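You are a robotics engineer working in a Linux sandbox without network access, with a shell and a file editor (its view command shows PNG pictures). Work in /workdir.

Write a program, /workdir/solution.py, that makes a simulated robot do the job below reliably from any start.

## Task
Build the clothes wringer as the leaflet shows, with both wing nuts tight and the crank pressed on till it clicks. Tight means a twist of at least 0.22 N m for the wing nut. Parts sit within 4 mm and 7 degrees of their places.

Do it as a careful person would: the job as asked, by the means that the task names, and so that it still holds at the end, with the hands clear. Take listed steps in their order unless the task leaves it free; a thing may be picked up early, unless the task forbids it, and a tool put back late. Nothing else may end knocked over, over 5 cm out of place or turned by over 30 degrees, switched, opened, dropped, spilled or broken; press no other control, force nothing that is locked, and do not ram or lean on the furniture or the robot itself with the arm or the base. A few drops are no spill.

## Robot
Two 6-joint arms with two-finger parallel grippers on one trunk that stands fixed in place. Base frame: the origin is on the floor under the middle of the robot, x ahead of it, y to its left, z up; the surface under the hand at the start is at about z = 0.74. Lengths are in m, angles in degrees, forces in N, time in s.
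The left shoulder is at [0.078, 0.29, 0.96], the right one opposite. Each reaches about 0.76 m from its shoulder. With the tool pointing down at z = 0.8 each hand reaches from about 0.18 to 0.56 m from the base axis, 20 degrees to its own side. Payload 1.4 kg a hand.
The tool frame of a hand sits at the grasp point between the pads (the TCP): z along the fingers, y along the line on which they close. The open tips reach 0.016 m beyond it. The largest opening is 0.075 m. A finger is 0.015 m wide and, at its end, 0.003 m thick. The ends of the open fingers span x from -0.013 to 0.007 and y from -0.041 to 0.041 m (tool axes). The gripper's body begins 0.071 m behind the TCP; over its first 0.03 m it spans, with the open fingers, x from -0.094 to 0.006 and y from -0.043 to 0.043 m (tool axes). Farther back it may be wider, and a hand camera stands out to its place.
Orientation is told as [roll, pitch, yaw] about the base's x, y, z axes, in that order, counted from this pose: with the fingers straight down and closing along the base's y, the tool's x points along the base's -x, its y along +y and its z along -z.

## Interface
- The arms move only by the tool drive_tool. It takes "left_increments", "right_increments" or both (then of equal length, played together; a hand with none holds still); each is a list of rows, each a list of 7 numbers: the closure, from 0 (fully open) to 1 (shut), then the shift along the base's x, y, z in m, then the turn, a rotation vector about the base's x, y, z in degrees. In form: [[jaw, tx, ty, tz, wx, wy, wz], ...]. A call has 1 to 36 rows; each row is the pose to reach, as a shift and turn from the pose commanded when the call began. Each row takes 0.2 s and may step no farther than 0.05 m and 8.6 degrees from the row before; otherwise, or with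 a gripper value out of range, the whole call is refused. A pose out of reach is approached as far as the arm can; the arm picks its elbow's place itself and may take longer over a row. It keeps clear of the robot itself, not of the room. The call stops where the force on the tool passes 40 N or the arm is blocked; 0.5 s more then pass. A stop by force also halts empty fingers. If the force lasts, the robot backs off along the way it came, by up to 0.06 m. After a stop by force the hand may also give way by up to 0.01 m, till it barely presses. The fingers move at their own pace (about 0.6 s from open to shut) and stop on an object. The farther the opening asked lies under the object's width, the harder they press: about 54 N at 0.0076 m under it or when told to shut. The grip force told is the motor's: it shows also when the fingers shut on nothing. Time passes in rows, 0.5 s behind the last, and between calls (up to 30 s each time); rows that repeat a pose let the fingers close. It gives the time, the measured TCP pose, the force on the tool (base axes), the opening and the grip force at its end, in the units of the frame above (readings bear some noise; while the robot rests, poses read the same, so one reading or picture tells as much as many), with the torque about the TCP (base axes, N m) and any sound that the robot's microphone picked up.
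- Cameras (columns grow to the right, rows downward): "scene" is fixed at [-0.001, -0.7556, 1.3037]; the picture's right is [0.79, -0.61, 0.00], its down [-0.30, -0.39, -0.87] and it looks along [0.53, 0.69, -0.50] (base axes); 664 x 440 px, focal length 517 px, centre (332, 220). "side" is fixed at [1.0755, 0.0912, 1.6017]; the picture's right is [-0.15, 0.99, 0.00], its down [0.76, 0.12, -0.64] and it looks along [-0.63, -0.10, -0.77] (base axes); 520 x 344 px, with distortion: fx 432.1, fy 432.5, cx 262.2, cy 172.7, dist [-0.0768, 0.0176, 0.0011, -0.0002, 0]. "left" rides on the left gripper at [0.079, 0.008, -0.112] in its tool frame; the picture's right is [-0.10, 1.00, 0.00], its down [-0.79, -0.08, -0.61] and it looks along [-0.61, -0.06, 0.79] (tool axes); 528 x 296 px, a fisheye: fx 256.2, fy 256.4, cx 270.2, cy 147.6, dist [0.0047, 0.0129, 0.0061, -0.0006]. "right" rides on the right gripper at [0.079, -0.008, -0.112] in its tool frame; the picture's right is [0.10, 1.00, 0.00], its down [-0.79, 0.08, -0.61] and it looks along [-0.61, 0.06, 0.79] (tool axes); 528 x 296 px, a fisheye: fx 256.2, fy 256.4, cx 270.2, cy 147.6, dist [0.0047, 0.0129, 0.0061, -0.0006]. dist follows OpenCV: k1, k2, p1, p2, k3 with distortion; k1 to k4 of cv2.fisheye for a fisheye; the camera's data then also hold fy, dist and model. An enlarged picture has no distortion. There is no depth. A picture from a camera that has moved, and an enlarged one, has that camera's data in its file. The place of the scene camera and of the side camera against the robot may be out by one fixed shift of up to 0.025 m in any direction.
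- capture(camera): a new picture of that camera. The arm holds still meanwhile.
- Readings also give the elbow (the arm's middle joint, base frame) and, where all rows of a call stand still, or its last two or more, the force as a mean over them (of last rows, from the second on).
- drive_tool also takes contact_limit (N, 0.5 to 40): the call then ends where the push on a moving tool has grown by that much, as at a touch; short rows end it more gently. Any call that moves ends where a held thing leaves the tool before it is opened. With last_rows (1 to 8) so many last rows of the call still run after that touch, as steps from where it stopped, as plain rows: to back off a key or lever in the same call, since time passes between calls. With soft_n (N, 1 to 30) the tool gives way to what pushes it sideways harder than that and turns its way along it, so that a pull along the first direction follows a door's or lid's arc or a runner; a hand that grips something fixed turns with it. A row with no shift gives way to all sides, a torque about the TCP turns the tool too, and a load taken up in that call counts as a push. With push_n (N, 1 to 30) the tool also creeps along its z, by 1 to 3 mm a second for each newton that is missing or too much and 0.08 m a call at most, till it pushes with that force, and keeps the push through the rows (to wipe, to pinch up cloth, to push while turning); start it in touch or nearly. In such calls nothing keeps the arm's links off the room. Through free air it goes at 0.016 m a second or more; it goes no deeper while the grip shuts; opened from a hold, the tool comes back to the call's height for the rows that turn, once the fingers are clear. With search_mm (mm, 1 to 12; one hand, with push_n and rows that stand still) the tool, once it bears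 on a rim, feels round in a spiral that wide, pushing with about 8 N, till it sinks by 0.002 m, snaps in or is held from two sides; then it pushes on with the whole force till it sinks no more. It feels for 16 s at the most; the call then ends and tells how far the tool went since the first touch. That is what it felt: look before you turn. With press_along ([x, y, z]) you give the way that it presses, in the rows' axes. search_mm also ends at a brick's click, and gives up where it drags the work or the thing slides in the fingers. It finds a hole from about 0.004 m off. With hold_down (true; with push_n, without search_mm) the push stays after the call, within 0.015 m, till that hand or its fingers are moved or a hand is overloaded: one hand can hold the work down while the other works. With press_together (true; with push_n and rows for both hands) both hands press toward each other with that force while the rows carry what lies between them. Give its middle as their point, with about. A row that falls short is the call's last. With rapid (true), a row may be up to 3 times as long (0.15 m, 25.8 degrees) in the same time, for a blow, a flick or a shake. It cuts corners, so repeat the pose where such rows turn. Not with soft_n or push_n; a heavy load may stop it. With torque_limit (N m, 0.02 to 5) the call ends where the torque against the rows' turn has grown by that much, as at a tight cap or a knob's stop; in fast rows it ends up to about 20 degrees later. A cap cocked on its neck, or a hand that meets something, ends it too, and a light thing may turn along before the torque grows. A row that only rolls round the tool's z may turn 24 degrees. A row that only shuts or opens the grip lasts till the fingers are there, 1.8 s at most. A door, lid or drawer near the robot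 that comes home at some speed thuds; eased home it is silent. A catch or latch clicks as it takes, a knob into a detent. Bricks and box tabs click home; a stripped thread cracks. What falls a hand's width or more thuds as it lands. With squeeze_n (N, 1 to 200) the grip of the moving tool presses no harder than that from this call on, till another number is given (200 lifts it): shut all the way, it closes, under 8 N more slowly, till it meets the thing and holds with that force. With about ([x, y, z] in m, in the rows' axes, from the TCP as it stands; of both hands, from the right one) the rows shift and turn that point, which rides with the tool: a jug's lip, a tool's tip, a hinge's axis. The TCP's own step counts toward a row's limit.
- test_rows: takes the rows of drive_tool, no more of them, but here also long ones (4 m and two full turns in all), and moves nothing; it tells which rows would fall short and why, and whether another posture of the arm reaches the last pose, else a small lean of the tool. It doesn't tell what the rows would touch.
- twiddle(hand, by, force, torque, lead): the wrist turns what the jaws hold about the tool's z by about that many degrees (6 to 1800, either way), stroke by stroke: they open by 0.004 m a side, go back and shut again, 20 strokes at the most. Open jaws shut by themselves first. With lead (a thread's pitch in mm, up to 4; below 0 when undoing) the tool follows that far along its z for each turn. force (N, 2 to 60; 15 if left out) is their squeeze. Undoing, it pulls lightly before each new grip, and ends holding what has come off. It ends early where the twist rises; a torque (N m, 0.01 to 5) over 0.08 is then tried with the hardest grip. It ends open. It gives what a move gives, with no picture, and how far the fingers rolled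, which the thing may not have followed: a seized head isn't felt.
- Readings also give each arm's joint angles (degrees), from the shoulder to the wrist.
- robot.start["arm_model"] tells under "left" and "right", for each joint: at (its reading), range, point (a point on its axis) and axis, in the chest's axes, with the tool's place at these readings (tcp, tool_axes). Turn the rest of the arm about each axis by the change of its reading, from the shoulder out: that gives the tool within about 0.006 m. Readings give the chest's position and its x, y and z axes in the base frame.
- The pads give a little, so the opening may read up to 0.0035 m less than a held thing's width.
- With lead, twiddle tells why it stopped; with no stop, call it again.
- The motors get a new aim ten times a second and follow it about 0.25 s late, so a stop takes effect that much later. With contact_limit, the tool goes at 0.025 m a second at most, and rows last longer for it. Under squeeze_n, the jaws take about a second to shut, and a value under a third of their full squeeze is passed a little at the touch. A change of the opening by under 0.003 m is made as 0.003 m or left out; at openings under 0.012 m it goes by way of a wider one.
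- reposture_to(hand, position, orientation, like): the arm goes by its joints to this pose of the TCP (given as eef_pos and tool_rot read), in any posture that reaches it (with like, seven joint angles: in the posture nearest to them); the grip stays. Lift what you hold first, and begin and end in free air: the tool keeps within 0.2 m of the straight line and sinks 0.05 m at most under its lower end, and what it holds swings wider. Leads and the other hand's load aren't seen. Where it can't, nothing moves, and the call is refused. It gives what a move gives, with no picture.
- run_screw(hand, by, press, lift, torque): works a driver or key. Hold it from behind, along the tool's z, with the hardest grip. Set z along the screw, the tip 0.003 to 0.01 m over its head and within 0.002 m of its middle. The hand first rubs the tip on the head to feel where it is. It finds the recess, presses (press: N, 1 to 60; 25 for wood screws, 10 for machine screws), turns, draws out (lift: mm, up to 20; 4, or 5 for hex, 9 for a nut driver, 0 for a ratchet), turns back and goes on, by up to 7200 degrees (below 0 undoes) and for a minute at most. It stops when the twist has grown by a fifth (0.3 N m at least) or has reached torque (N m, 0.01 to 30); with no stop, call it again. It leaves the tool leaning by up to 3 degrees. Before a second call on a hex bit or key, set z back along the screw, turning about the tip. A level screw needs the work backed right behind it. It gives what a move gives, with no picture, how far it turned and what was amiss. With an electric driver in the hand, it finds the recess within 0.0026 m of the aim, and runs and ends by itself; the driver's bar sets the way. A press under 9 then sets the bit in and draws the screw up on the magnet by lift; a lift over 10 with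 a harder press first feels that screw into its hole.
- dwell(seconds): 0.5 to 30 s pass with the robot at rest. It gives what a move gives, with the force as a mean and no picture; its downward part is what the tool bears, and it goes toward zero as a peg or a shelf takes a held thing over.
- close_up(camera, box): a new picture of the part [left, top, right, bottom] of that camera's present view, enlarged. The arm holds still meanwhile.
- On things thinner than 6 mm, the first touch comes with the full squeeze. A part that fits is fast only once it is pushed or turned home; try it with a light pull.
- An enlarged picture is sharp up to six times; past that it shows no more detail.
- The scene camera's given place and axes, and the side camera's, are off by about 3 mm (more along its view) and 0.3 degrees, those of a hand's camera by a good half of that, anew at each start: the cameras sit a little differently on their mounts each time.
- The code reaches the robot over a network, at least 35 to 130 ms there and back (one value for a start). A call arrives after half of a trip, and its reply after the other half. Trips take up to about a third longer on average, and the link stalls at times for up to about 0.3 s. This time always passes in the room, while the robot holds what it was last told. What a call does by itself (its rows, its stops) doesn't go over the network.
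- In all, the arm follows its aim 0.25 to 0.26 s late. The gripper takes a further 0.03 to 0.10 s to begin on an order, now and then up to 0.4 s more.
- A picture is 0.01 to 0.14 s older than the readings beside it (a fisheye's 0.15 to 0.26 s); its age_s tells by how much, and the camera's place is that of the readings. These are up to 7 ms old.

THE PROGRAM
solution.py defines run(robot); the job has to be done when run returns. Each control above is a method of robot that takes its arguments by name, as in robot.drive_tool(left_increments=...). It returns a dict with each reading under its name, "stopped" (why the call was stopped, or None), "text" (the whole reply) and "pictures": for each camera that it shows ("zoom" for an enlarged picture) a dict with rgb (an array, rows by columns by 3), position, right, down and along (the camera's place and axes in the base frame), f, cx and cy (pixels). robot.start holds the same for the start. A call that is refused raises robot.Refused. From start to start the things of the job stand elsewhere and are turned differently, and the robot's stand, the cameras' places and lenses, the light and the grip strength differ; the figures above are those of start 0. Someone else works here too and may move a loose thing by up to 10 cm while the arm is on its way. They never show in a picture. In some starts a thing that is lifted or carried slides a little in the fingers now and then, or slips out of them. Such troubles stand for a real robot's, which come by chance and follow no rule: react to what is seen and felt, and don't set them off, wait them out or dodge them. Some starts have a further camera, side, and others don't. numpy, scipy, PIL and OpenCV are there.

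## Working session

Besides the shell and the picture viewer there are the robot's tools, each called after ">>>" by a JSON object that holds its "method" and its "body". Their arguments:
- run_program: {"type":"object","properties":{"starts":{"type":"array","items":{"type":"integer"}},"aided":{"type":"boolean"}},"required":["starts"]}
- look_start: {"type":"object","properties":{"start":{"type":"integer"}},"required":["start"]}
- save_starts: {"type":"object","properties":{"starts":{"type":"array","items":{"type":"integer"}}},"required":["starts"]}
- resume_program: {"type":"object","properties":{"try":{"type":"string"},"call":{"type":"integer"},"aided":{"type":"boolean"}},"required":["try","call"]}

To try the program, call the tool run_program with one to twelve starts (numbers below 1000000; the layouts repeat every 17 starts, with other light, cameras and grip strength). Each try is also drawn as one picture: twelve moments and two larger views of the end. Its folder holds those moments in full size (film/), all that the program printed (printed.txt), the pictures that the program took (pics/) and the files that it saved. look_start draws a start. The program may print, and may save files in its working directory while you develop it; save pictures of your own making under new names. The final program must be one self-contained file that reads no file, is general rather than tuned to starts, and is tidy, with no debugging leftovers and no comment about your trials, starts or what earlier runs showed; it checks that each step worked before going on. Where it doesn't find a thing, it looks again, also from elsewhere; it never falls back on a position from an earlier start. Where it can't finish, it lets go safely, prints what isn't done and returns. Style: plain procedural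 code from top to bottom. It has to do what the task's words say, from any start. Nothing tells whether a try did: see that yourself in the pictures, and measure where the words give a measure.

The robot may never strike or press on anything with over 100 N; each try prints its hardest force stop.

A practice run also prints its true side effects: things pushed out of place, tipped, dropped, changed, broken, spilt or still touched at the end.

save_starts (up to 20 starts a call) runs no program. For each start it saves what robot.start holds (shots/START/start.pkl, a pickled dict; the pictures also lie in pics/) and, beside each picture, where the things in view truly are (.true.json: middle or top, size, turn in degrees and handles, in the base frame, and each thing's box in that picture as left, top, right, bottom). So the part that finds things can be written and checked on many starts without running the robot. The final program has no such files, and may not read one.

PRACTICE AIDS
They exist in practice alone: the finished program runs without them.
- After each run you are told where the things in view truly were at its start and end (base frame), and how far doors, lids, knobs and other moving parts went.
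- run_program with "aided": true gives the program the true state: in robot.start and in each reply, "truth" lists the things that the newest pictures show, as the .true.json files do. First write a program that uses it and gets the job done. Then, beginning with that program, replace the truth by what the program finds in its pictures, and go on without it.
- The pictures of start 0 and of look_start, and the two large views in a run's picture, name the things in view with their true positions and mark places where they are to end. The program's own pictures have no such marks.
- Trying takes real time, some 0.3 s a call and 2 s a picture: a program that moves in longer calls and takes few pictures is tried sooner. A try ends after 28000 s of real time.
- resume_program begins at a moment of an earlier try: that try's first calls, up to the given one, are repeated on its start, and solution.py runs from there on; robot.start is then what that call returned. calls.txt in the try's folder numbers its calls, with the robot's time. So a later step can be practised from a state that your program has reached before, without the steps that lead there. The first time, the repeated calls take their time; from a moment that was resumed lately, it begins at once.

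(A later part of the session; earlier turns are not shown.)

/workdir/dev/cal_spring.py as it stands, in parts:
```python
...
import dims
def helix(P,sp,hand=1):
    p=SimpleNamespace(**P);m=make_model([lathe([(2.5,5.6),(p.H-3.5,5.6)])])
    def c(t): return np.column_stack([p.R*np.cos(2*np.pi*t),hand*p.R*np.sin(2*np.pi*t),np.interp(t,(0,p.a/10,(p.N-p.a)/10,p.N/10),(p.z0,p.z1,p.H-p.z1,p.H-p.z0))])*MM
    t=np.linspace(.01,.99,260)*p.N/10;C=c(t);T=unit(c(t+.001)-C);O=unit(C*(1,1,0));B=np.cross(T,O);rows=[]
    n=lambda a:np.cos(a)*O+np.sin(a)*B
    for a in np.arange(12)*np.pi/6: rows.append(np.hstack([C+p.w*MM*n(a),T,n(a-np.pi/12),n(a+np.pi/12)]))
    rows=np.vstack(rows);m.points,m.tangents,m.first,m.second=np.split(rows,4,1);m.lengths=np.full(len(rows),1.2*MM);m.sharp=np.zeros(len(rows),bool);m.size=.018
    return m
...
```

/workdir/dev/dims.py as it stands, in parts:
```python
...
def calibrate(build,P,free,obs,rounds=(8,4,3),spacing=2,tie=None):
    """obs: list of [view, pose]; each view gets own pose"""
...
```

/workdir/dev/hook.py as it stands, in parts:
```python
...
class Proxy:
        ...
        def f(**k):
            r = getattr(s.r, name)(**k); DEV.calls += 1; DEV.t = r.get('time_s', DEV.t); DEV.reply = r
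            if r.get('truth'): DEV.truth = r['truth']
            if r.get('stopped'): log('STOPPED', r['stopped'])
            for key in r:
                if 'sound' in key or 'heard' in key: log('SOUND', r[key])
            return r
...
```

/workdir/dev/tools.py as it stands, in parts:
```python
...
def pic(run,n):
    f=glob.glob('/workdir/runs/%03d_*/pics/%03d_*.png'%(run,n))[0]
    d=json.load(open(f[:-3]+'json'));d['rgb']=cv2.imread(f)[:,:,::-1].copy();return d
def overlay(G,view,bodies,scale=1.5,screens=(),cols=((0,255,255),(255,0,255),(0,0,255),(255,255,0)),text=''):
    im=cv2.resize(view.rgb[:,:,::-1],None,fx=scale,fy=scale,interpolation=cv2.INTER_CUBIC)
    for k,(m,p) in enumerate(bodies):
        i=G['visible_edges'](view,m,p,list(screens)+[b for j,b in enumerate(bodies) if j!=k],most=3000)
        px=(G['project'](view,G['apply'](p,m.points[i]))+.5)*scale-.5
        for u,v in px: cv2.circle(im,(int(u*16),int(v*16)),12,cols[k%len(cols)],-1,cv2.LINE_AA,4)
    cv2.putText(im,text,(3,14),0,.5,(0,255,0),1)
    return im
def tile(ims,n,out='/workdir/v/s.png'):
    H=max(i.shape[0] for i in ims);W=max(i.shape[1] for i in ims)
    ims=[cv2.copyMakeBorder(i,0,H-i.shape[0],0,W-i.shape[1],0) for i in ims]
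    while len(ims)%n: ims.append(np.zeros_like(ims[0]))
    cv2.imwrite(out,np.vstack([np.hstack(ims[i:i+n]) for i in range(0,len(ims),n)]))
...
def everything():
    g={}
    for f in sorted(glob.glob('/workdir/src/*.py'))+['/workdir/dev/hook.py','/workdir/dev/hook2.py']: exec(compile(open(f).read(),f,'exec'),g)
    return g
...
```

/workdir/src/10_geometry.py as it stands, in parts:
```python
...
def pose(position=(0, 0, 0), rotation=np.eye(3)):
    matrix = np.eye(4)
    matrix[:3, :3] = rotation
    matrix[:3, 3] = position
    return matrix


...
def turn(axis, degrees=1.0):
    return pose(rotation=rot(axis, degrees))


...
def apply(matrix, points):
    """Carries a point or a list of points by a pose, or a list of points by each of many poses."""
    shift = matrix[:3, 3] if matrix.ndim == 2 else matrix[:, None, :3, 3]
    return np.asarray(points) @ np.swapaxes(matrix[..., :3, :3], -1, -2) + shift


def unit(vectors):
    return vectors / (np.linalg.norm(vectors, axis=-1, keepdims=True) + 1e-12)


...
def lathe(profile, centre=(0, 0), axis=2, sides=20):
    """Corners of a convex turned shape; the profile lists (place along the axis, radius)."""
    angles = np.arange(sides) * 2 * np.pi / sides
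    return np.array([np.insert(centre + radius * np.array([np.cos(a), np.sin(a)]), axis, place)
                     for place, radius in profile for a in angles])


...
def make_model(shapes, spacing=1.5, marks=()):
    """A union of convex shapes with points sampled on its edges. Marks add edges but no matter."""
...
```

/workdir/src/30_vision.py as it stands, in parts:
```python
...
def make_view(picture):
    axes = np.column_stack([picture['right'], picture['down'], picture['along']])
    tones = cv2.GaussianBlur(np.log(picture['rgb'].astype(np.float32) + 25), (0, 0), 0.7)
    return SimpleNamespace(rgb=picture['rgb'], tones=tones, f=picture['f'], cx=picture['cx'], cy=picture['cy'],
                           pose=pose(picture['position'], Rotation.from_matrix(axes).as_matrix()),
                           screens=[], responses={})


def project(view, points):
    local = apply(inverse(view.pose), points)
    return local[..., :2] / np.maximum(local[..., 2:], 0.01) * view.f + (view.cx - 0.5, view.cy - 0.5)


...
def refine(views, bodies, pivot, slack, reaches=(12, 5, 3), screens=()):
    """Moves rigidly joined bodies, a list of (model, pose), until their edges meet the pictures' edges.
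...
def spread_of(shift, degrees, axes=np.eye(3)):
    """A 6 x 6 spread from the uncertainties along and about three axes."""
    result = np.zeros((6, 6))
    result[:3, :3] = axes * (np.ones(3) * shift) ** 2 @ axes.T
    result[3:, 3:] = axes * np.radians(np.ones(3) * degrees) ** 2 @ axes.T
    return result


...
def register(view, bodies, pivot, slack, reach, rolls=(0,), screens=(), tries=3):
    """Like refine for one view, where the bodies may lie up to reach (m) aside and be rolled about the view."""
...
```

>>> {"method": "run_program", "body": {"starts": [6,7,8,9,15,2]}}

```text
start 6: the program ran to its end; ended at 53 s after 31 calls; force stops 0; side effects: none; picture: runs/010_start6/film.png
truly, at the start (base frame, m): wringer frame middle [0.505, -0.09, 0.843], turned -90.0 degrees; drip pan middle [0.505, -0.327, 0.759], turned 0.0 degrees; bottom bearing middle [0.359, -0.071, 0.758], turned -71.0 degrees; tall bearing middle [0.373, 0.056, 0.77], turned -90.0 degrees; pinned bearing middle [0.348, -0.005, 0.764], turned 3.0 degrees; coil spring middle [0.261, -0.085, 0.755], turned -125.0 degrees; feed board middle [0.445, 0.285, 0.761], turned 0.0 degrees; bottom bearing middle [0.313, -0.152, 0.758], turned 106.0 degrees; tall bearing middle [0.373, -0.236, 0.77], turned -90.0 degrees; pinned bearing middle [0.373, -0.178, 0.764], turned -90.0 degrees; coil spring middle [0.417, -0.041, 0.755], turned 35.0 degrees; feed board middle [0.445, -0.518, 0.761], turned 0.0 degrees; grey roller middle [0.443, 0.126, 0.77], turned -90.0 degrees; cream roller middle [0.445, 0.206, 0.77], turned -90.0 degrees; red bridge middle [0.445, -0.435, 0.762], turned 0.0 degrees; wing nut middle [0.28, 0.05, 0.756], turned -123.0 degrees
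truly, at the end (base frame, m): wringer frame middle [0.505, -0.09, 0.843], turned -90.0 degrees; drip pan middle [0.505, -0.327, 0.759], turned 0.0 degrees; bottom bearing middle [0.359, -0.071, 0.758], turned -71.0 degrees; tall bearing middle [0.373, 0.056, 0.77], turned -90.0 degrees; pinned bearing middle [0.348, -0.005, 0.764], turned 3.0 degrees; coil spring middle [0.261, -0.085, 0.755], turned -125.0 degrees; feed board middle [0.445, 0.285, 0.761], turned 0.0 degrees; bottom bearing middle [0.313, -0.152, 0.758], turned 106.0 degrees; tall bearing middle [0.373, -0.236, 0.77], turned -90.0 degrees; pinned bearing middle [0.373, -0.178, 0.764], turned -90.0 degrees; coil spring middle [0.417, -0.041, 0.755], turned 35.0 degrees; feed board middle [0.445, -0.518, 0.761], turned 0.0 degrees; grey roller middle [0.443, 0.126, 0.77], turned -90.0 degrees; cream roller middle [0.445, 0.206, 0.77], turned -90.0 degrees; red bridge middle [0.445, -0.435, 0.762], turned 0.0 degrees; wing nut middle [0.28, 0.05, 0.756], turned -123.0 degrees

start 7: the program ran to its end; ended at 49 s after 31 calls; force stops 0; side effects: none; picture: runs/010_start7/film.png
truly, at the start (base frame, m): wringer frame middle [0.605, -0.04, 0.843], turned -90.0 degrees; drip pan middle [0.605, -0.277, 0.759], turned 0.0 degrees; bottom bearing middle [0.45, 0.005, 0.758], turned -64.0 degrees; tall bearing middle [0.473, 0.106, 0.77], turned -90.0 degrees; pinned bearing middle [0.477, -0.074, 0.764], turned -79.0 degrees; coil spring middle [0.472, 0.054, 0.763], turned 129.0 degrees; feed board middle [0.545, 0.335, 0.761], turned 0.0 degrees; bottom bearing middle [0.363, -0.11, 0.75], turned -6.0 degrees; tall bearing middle [0.473, -0.186, 0.77], turned -90.0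 degrees; pinned bearing middle [0.462, -0.133, 0.764], turned 119.0 degrees; coil spring middle [0.425, -0.081, 0.763], turned -154.0 degrees; feed board middle [0.545, -0.468, 0.761], turned 0.0 degrees; grey roller middle [0.543, 0.176, 0.77], turned -90.0 degrees; cream roller middle [0.545, 0.256, 0.77], turned -90.0 degrees; red bridge middle [0.545, -0.385, 0.762], turned 0.0 degrees; wing nut middle [0.416, 0.105, 0.756], turned 51.0 degrees
truly, at the end (base frame, m): wringer frame middle [0.605, -0.04, 0.843], turned -90.0 degrees; drip pan middle [0.605, -0.277, 0.759], turned 0.0 degrees; bottom bearing middle [0.45, 0.005, 0.758], turned -64.0 degrees; tall bearing middle [0.473, 0.106, 0.77], turned -90.0 degrees; pinned bearing middle [0.477, -0.074, 0.764], turned -79.0 degrees; coil spring middle [0.472, 0.054, 0.763], turned 129.0 degrees; feed board middle [0.545, 0.335, 0.761], turned 0.0 degrees; bottom bearing middle [0.363, -0.11, 0.75], turned -6.0 degrees; tall bearing middle [0.473, -0.186, 0.77], turned -90.0 degrees; pinned bearing middle [0.462, -0.133, 0.764], turned 119.0 degrees; coil spring middle [0.425, -0.081, 0.763], turned -154.0 degrees; feed board middle [0.545, -0.468, 0.761], turned 0.0 degrees; grey roller middle [0.543, 0.176, 0.77], turned -90.0 degrees; cream roller middle [0.545, 0.256, 0.77], turned -90.0 degrees; red bridge middle [0.545, -0.385, 0.762], turned 0.0 degrees; wing nut middle [0.416, 0.105, 0.756], turned 51.0 degrees

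start 8: the program ran to its end; ended at 56 s after 33 calls; force stops 0; side effects: none; picture: runs/010_start8/film.png
truly, at the start (base frame, m): wringer frame middle [0.555, 0.11, 0.843], turned -90.0 degrees; drip pan middle [0.558, -0.135, 0.759], turned -1.0 degrees; bottom bearing middle [0.423, 0.14, 0.758], turned -90.0 degrees; tall bearing middle [0.39, 0.249, 0.77], turned 96.0 degrees; pinned bearing middle [0.423, 0.198, 0.764], turned -90.0 degrees; coil spring middle [0.338, 0.054, 0.763], turned -120.0 degrees; feed board middle [0.495, 0.485, 0.761], turned 0.0 degrees; bottom bearing middle [0.423, 0.08, 0.758], turned -90.0 degrees; tall bearing middle [0.423, -0.036, 0.77], turned -90.0 degrees; pinned bearing middle [0.316, 0.155, 0.761], turned 111.0 degrees; coil spring middle [0.301, 0.092, 0.748], turned -87.0 degrees; feed board middle [0.493, -0.324, 0.761], turned -1.0 degrees; grey roller middle [0.493, 0.326, 0.77], turned -90.0 degrees; cream roller middle [0.495, 0.406, 0.77], turned -90.0 degrees; red bridge middle [0.495, -0.241, 0.762], turned -1.0 degrees; wing nut middle [0.323, 0.221, 0.748], turned 174.0 degrees
truly, at the end (base frame, m): wringer frame middle [0.555, 0.11, 0.843], turned -90.0 degrees; drip pan middle [0.558, -0.135, 0.759], turned -1.0 degrees; bottom bearing middle [0.423, 0.14, 0.758], turned -90.0 degrees; tall bearing middle [0.39, 0.249, 0.77], turned 96.0 degrees; pinned bearing middle [0.423, 0.198, 0.764], turned -90.0 degrees; coil spring middle [0.338, 0.054, 0.763], turned -120.0 degrees; feed board middle [0.495, 0.485, 0.761], turned 0.0 degrees; bottom bearing middle [0.423, 0.08, 0.758], turned -90.0 degrees; tall bearing middle [0.423, -0.036, 0.77], turned -90.0 degrees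; pinned bearing middle [0.316, 0.155, 0.761], turned 111.0 degrees; coil spring middle [0.301, 0.092, 0.748], turned -87.0 degrees; feed board middle [0.493, -0.324, 0.761], turned -1.0 degrees; grey roller middle [0.493, 0.326, 0.77], turned -90.0 degrees; cream roller middle [0.495, 0.406, 0.77], turned -90.0 degrees; red bridge middle [0.495, -0.241, 0.762], turned -1.0 degrees; wing nut middle [0.323, 0.221, 0.748], turned 174.0 degrees

start 9: the program ran to its end; ended at 59 s after 34 calls; force stops 0; side effects: none; picture: runs/010_start9/film.png
truly, at the start (base frame, m): wringer frame middle [0.455, -0.04, 0.843], turned -90.0 degrees; drip pan middle [0.455, -0.277, 0.759], turned 0.0 degrees; bottom bearing middle [0.231, -0.035, 0.758], turned -66.0 degrees; tall bearing middle [0.323, 0.106, 0.77], turned -90.0 degrees; pinned bearing middle [0.323, 0.048, 0.764], turned -90.0 degrees; coil spring middle [0.205, 0.015, 0.748], turned -90.0 degrees; feed board middle [0.395, 0.335, 0.761], turned 0.0 degrees; bottom bearing middle [0.358, -0.071, 0.755], turned 0.0 degrees; tall bearing middle [0.323, -0.186, 0.77], turned -90.0 degrees; pinned bearing middle [0.351, -0.128, 0.761], turned 97.0 degrees; coil spring middle [0.245, -0.114, 0.763], turned -72.0 degrees; feed board middle [0.395, -0.468, 0.761], turned 0.0 degrees; grey roller middle [0.393, 0.176, 0.77], turned -90.0 degrees; cream roller middle [0.395, 0.256, 0.77], turned -90.0 degrees; red bridge middle [0.368, -0.377, 0.762], turned 3.0 degrees; wing nut middle [0.255, 0.108, 0.756], turned -54.0 degrees
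truly, at the end (base frame, m): wringer frame middle [0.455, -0.04, 0.843], turned -90.0 degrees; drip pan middle [0.455, -0.277, 0.759], turned 0.0 degrees; bottom bearing middle [0.231, -0.035, 0.758], turned -66.0 degrees; tall bearing middle [0.323, 0.106, 0.77], turned -90.0 degrees; pinned bearing middle [0.323, 0.048, 0.764], turned -90.0 degrees; coil spring middle [0.205, 0.015, 0.748], turned -90.0 degrees; feed board middle [0.395, 0.335, 0.761], turned 0.0 degrees; bottom bearing middle [0.358, -0.071, 0.755], turned 0.0 degrees; tall bearing middle [0.323, -0.186, 0.77], turned -90.0 degrees; pinned bearing middle [0.351, -0.128, 0.761], turned 97.0 degrees; coil spring middle [0.245, -0.114, 0.763], turned -72.0 degrees; feed board middle [0.395, -0.468, 0.761], turned 0.0 degrees; grey roller middle [0.393, 0.176, 0.77], turned -90.0 degrees; cream roller middle [0.395, 0.256, 0.77], turned -90.0 degrees; red bridge middle [0.368, -0.377, 0.762], turned 3.0 degrees; wing nut middle [0.255, 0.108, 0.756], turned -54.0 degrees

start 15: the program ran to its end; ended at 55 s after 32 calls; force stops 0; side effects: none; picture: runs/010_start15/film.png
truly, at the start (base frame, m): wringer frame middle [0.505, -0.09, 0.843], turned -90.0 degrees; drip pan middle [0.505, -0.327, 0.759], turned 0.0 degrees; bottom bearing middle [0.373, -0.06, 0.758], turned -90.0 degrees; tall bearing middle [0.352, 0.061, 0.77], turned -173.0 degrees; pinned bearing middle [0.373, -0.002, 0.764], turned -90.0 degrees; coil spring middle [0.253, -0.024, 0.748], turned 88.0 degrees; feed board middle [0.445, 0.285, 0.761], turned 0.0 degrees; bottom bearing middle [0.342, -0.115, 0.758], turned -178.0 degrees; tall bearing middle [0.373, -0.236, 0.77], turned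 -90.0 degrees; pinned bearing middle [0.342, -0.179, 0.764], turned 14.0 degrees; coil spring middle [0.263, -0.116, 0.755], turned 68.0 degrees; feed board middle [0.445, -0.518, 0.761], turned 0.0 degrees; grey roller middle [0.443, 0.126, 0.77], turned -90.0 degrees; cream roller middle [0.445, 0.206, 0.77], turned -90.0 degrees; red bridge middle [0.445, -0.435, 0.762], turned 0.0 degrees; wing nut middle [0.304, 0.02, 0.758], turned -90.0 degrees
truly, at the end (base frame, m): wringer frame middle [0.505, -0.09, 0.843], turned -90.0 degrees; drip pan middle [0.505, -0.327, 0.759], turned 0.0 degrees; bottom bearing middle [0.373, -0.06, 0.758], turned -90.0 degrees; tall bearing middle [0.352, 0.061, 0.77], turned -173.0 degrees; pinned bearing middle [0.373, -0.002, 0.764], turned -90.0 degrees; coil spring middle [0.253, -0.024, 0.748], turned 88.0 degrees; feed board middle [0.445, 0.285, 0.761], turned 0.0 degrees; bottom bearing middle [0.342, -0.115, 0.758], turned -178.0 degrees; tall bearing middle [0.373, -0.236, 0.77], turned -90.0 degrees; pinned bearing middle [0.342, -0.179, 0.764], turned 14.0 degrees; coil spring middle [0.263, -0.116, 0.755], turned 68.0 degrees; feed board middle [0.445, -0.518, 0.761], turned 0.0 degrees; grey roller middle [0.443, 0.126, 0.77], turned -90.0 degrees; cream roller middle [0.445, 0.206, 0.77], turned -90.0 degrees; red bridge middle [0.445, -0.435, 0.762], turned 0.0 degrees; wing nut middle [0.304, 0.02, 0.758], turned -90.0 degrees

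start 2: the program ran to its end; ended at 51 s after 31 calls; force stops 0; side effects: none; picture: runs/010_start2/film.png
truly, at the start (base frame, m): wringer frame middle [0.605, 0.06, 0.843], turned -90.0 degrees; drip pan middle [0.605, -0.177, 0.759], turned 0.0 degrees; bottom bearing middle [0.486, 0.042, 0.758], turned 123.0 degrees; tall bearing middle [0.492, 0.174, 0.77], turned 5.0 degrees; pinned bearing middle [0.383, -0.029, 0.764], turned 163.0 degrees; coil spring middle [0.385, 0.031, 0.763], turned 145.0 degrees; feed board middle [0.545, 0.435, 0.761], turned 0.0 degrees; bottom bearing middle [0.367, 0.08, 0.755], turned -157.0 degrees; tall bearing middle [0.473, -0.086, 0.77], turned -90.0 degrees; pinned bearing middle [0.473, -0.028, 0.764], turned -90.0 degrees; coil spring middle [0.427, 0.026, 0.763], turned 105.0 degrees; feed board middle [0.545, -0.368, 0.761], turned 0.0 degrees; grey roller middle [0.543, 0.276, 0.77], turned -90.0 degrees; cream roller middle [0.545, 0.356, 0.77], turned -90.0 degrees; red bridge middle [0.545, -0.285, 0.762], turned 0.0 degrees; wing nut middle [0.421, 0.163, 0.756], turned 138.0 degrees
truly, at the end (base frame, m): wringer frame middle [0.605, 0.06, 0.843], turned -90.0 degrees; drip pan middle [0.605, -0.177, 0.759], turned 0.0 degrees; bottom bearing middle [0.486, 0.042, 0.758], turned 123.0 degrees; tall bearing middle [0.492, 0.174, 0.77], turned 5.0 degrees; pinned bearing middle [0.383, -0.029, 0.764], turned 163.0 degrees; coil spring middle [0.385, 0.031, 0.763], turned 145.0 degrees; feed board middle [0.545, 0.435, 0.761], turned 0.0 degrees; bottom bearing middle [0.367, 0.08, 0.755], turned -157.0 degrees; tall bearing middle [0.473, -0.086, 0.77], turned -90.0 degrees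; pinned bearing middle [0.473, -0.028, 0.764], turned -90.0 degrees; coil spring middle [0.427, 0.026, 0.763], turned 105.0 degrees; feed board middle [0.545, -0.368, 0.761], turned 0.0 degrees; grey roller middle [0.543, 0.276, 0.77], turned -90.0 degrees; cream roller middle [0.545, 0.356, 0.77], turned -90.0 degrees; red bridge middle [0.545, -0.285, 0.762], turned 0.0 degrees; wing nut middle [0.421, 0.163, 0.756], turned 138.0 degrees
```

```bash
cd /workdir && cat > dev/t6.py <<'E'
import sys;sys.path.insert(0,'/workdir/dev')
from tools import *
g=everything();ims=[]
for s in sys.argv[1:]:
    d=g['restore'](f'runs/010_start{s}/survey.pkl')
    ims+=[cv2.resize(d['views'][k].rgb[:,:,::-1],None,fx=.7,fy=.7,interpolation=cv2.INTER_AREA) for k in (1,2,5,4)]
tile(ims,4)
E
python3 dev/t6.py 6 8 9 2; cat runs/010_start9/out.txt
```

```text
[7 10s]  fit l frame 0.44 n182 [ -4.  -17.8  -5.6] [-0.6  0.2 -0.6]
[10 16s]  fit l frame 0.72 n206 [ 11.4 -29.7  29.5] [-0.9 -3.1  0.2]
[16 25s]  fit r frame 0.71 n178 [16.6 -0.9 11.4] [ 0.9 -4.7  3.8]
[18 29s]  fit r frame 0.71 n206 [ -4.2 -10.9  -0.7] [-1.2  0.2  0.7]
[19 33s] frame [447.5 -30.2 739.8] [-0.01 -0.    0.65]
[21 37s] look True [  7.63 -46.29 106.68  94.1    4.64  80.83]
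[22 37s]  fit l frame 0.68 n72 [  7.3 -18.7   5.9] [-0.2 -0.4 -0. ]
[23 41s] look True [-53.18  17.76  85.68  81.12  11.32   0.23]
[24 41s]  fit l frame 0.69 n187 [-1.8 -4.3 -0.5] [ 0.4  0.  -0.4]
[25 42s] look True [-57.95  22.08  77.81  73.16   4.09  -7.11]
[26 42s]  fit l frame 0.72 n126 [ 0.7 -0.4  1.5] [-0.3 -0.2  0.9]
[28 50s] look True [  8.55 -44.61 106.42  95.86 -16.51 -49.47]
[29 50s]  fit r frame 0.69 n76 [ 0.6  2.4 -1.8] [-0.1  0.3  0.2]
[30 53s] look True [36.01  5.96 97.96 78.08 -1.41 -0.19]
[31 53s]  fit r frame 0.75 n96 [ 0.1 -0.3  1.2] [ 0.4 -0.3  0. ]
[32 55s] look True [51.94  7.39 95.92 68.03 -1.26 -2.23]
[33 55s]  fit r frame 0.72 n126 [0.4 0.9 2.9] [-0.2 -0.5  0. ]
[34 59s] END wall 43 cpu 7
```

View /workdir/v/s.png

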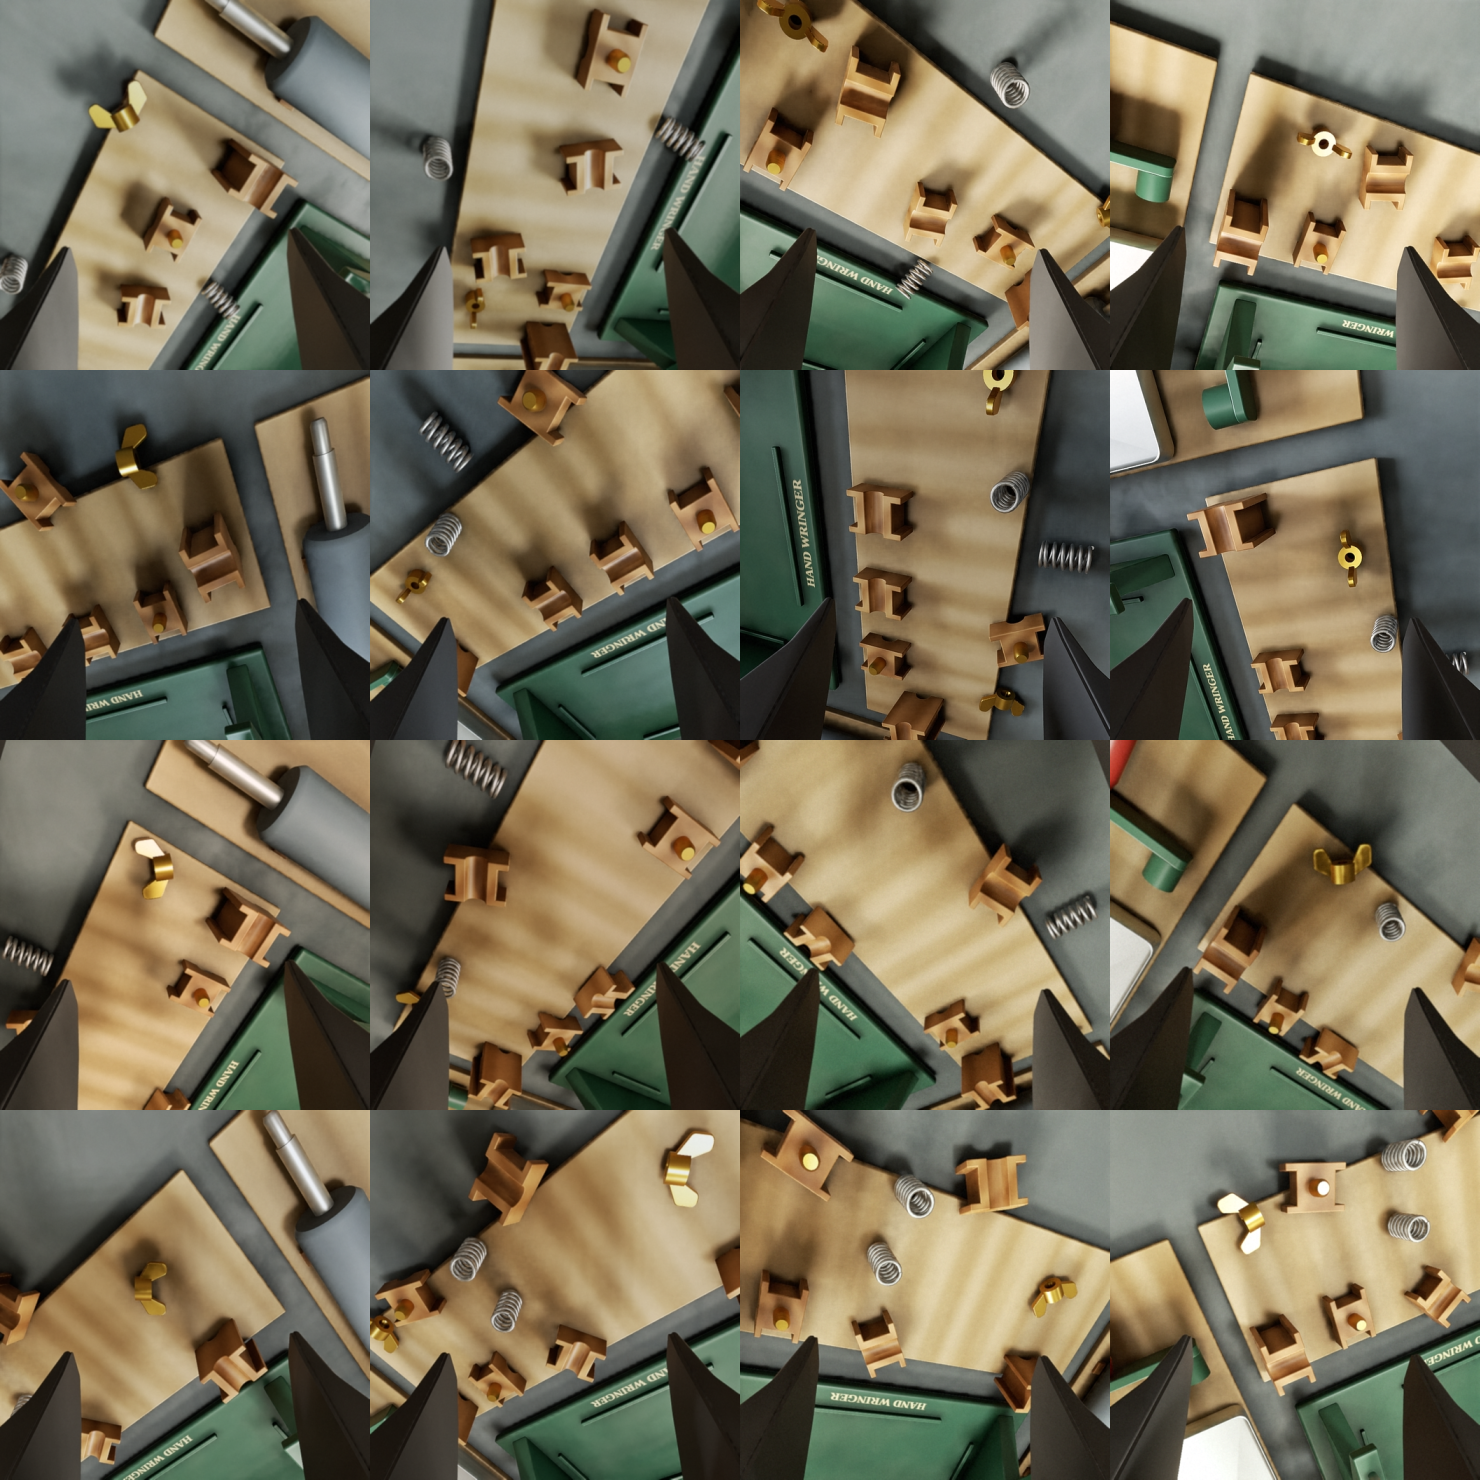

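```bash
cd /workdir && cat dev/dims.py | head -30; cat > dev/cal_spring2.py <<'E'
from dims import *
import dims
src=open('/workdir/dev/cal_spring.py').read();exec(src[src.index('def helix'):src.index('best=[]')])
g=everything();obs0=[]
cyl=make_model([lathe([(0,7.7),(1,8.3),(30,8.3),(31,7.7)],sides=24)],1,[lathe([(31,5.8),(31.1,5.8)])])
for n in(29,32):
    v=make_view(pic(4,n));p=pose((.357,.084,.748));f=register(v,[(cyl,p)],apply(p,cyl.centre),spread_of(.005,3),.02);obs0.append([v,f.motion@p])
def at(v,u,w,z):
    r=v.pose[:3,:3]@np.array([(u-v.cx)/v.f,(w-v.cy)/v.f,1]);return v.pose[:3,3]+r*(z-v.pose[2,3])/r[2]
for s,k,a,b in((8,2,(427,416),(464,464)),(8,5,(1039,556),(1094,557)),(9,5,(1050,923),(1094,907))):
    v=g['restore'](f'runs/010_start{s}/survey.pkl')['views'][k];v.screens=[]
    A,B=[at(v,p[0]%370/.7,p[1]%370/.7,g['cell'].table+.0083) for p in(a,b)];print(np.linalg.norm(A-B))
    z=unit(B-A);obs0.append([v,pose((A+B)/2-.0155*z,np.column_stack([Z,np.cross(z,Z),z]))])
best=[]
for hand in(1,-1):
  for N,a,z0,z1 in((70,10,1.1,2.5),(65,7.5,1.1,2.5),(60,.1,1.1,1.15),(65,.1,1.1,1.15),(70,5,1.1,2),(75,10,1.1,3.3),(70,7.5,1.1,1.2)):
    P=dict(R=7.1,w=1.15,H=30.5,N=N,a=a,z0=z0,z1=z1);m=helix(P,0,hand);obs=[];S=[]
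    for v,p in obs0:
        F=[(register(v,[(m,q)],apply(q,m.centre),spread_of(.0015,3),.003,tries=1),q) for q in(p@turn(Z,y) for y in range(0,360,45))];f,q=max(F,key=lambda x:x[0].score);obs.append([v,f.motion@q]);S.append(f.score)
    print(hand,N,a,z0,z1,np.round(S,2));best.append((sum(S),hand,P,obs))
_,hand,P,obs=max(best,key=lambda b:b[0])
for k in range(3): m=calibrate(lambda P,sp:helix(P,sp,hand),P,['R','w','H','z0','z1','a','N'],obs,rounds=(4,3))
print([refine([v],[(m,q)],apply(q,m.centre),spread_of(.001,1),(3,)).score for v,q in obs])
ims=[]
for v,p in obs:
    c=project(v,apply(p,m.centre));r=.022*v.f/np.linalg.norm(p[:3,3]-v.pose[:3,3]);sc=150/r
    im=cv2.copyMakeBorder(overlay(G,v,[(m,p)],sc),150,150,150,150,0);u,w=(c*sc).astype(int);ims.append(im[w:w+300,u:u+300])
tile(ims,5)
E
python3 dev/cal_spring2.py
```

```text
from tools import *
G=load('10','30');globals().update(G)
from scipy.spatial import cKDTree
def calibrate(build,P,free,obs,rounds=(8,4,3),spacing=2,tie=None):
    """obs: list of [view, pose]; each view gets own pose"""
    for reach in rounds:
        m=build(P,spacing);D=[]
        for k in free:
            Q=dict(P);Q[k]+=0.1;m2=build(Q,spacing)
            key=lambda a:np.hstack([a.points,0.004*(a.first+a.second),0.004*np.abs(a.tangents)])
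            _,j=cKDTree(key(m2)).query(key(m));d=m2.points[j]-m.points;d-=m2.tangents[j]*(d*m2.tangents[j]).sum(1)[:,None]
            d[np.linalg.norm(d,axis=1)>0.0003]=0;D.append(d/0.1)
        D=np.array(D);n=len(free);N=n+6*len(obs);Js=[];O=[];Sg=[];W=[]
        for i,(v,p) in enumerate(obs):
            idx=visible_edges(v,m,p,most=2000);pts=apply(p,m.points[idx]);px,nr=edge_pixels(v,pts,m.tangents[idx]@p[:3,:3].T)
            loc=apply(inverse(v.pose),pts);pull=np.column_stack([nr,-(nr*loc[:,:2]).sum(1)/loc[:,2]])*v.f/loc[:,2:]@v.pose[:3,:3].T
            J=np.zeros((len(idx),N));J[:,:n]=np.einsum('kij,ij->ik',D[:,idx],pull@p[:3,:3]);J[:,n+6*i:n+6*i+6]=np.hstack([pull,np.cross(pts-p[:3,3],pull)])
            o,s=edge_candidates(v,px,nr,reach);Js.append(J);O.append(o);Sg.append(s);W.append((m.lengths[idx]*v.f/loc[:,2]/8).clip(0,1))
        J,O,Sg,W=map(np.concatenate,(Js,O,Sg,W));x=np.zeros(N);B=np.diag(np.r_[np.ones(n)/1.5**2,np.tile([1e4]*3+[400]*3,len(obs))])
        for w in np.geomspace(max(reach/2,1.2),max(reach/6,1),8):
            mi=O-(J@x)[:,None];L=Sg*np.exp(-.5*(mi/w)**2);t=W*L.sum(1)/(L.sum(1)+.25)/(2*w)**2;r=(L*mi).sum(1)/(L.sum(1)+1e-9)
            H=J.T*t@J+B;x+=np.linalg.solve(H,J.T@(t*r)-B@x)
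        for k,d in zip(free,x): P[k]+=d
        for i,o in enumerate(obs): o[1]=moved(o[1],x[n+6*i:n+6*i+3],np.degrees(x[n+6*i+3:n+6*i+6]))
    sd=np.sqrt(np.diag(np.linalg.inv(H)))
    print(' '.join(f'{k}={P[k]:.2f}({s:.2f})' for k,s in zip(free,sd)))
    return build(P,spacing)
0.032034138125059584
0.03322043003136455
0.029536253028228727
1 70 10 1.1 2.5 [0.52 0.48 0.52 0.6  0.51]
1 65 7.5 1.1 2.5 [0.5  0.49 0.53 0.59 0.51]
1 60 0.1 1.1 1.15 [0.5  0.45 0.49 0.51 0.5 ]
1 65 0.1 1.1 1.15 [0.49 0.46 0.49 0.5  0.48]
1 70 5 1.1 2 [0.5  0.46 0.51 0.52 0.47]
1 75 10 1.1 3.3 [0.47 0.48 0.51 0.52 0.49]
1 70 7.5 1.1 1.2 [0.54 0.49 0.53 0.63 0.52]
-1 70 10 1.1 2.5 [0.45 0.46 0.48 0.56 0.53]
-1 65 7.5 1.1 2.5 [0.45 0.46 0.48 0.56 0.53]
-1 60 0.1 1.1 1.15 [0.46 0.43 0.43 0.52 0.48]
-1 65 0.1 1.1 1.15 [0.44 0.46 0.43 0.52 0.44]
-1 70 5 1.1 2 [0.45 0.46 0.45 0.53 0.47]
-1 75 10 1.1 3.3 [0.45 0.46 0.46 0.52 0.48]
-1 70 7.5 1.1 1.2 [0.48 0.46 0.45 0.57 0.52]
R=7.04(0.14) w=1.18(0.03) H=30.58(1.22) z0=1.26(0.65) z1=0.90(0.65) a=7.24(0.27) N=69.89(0.23)
R=7.09(0.14) w=1.18(0.03) H=30.58(1.22) z0=1.32(0.65) z1=0.81(0.65) a=7.22(0.27) N=69.91(0.22)
R=7.11(0.14) w=1.19(0.03) H=30.55(1.22) z0=1.43(0.65) z1=0.74(0.65) a=7.15(0.26) N=69.98(0.22)
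[np.float64(0.5648545483073734), np.float64(0.4916966854056154), np.float64(0.46896217611642665), np.float64(0.6458769468704663), np.float64(0.5724330583648779)]
```

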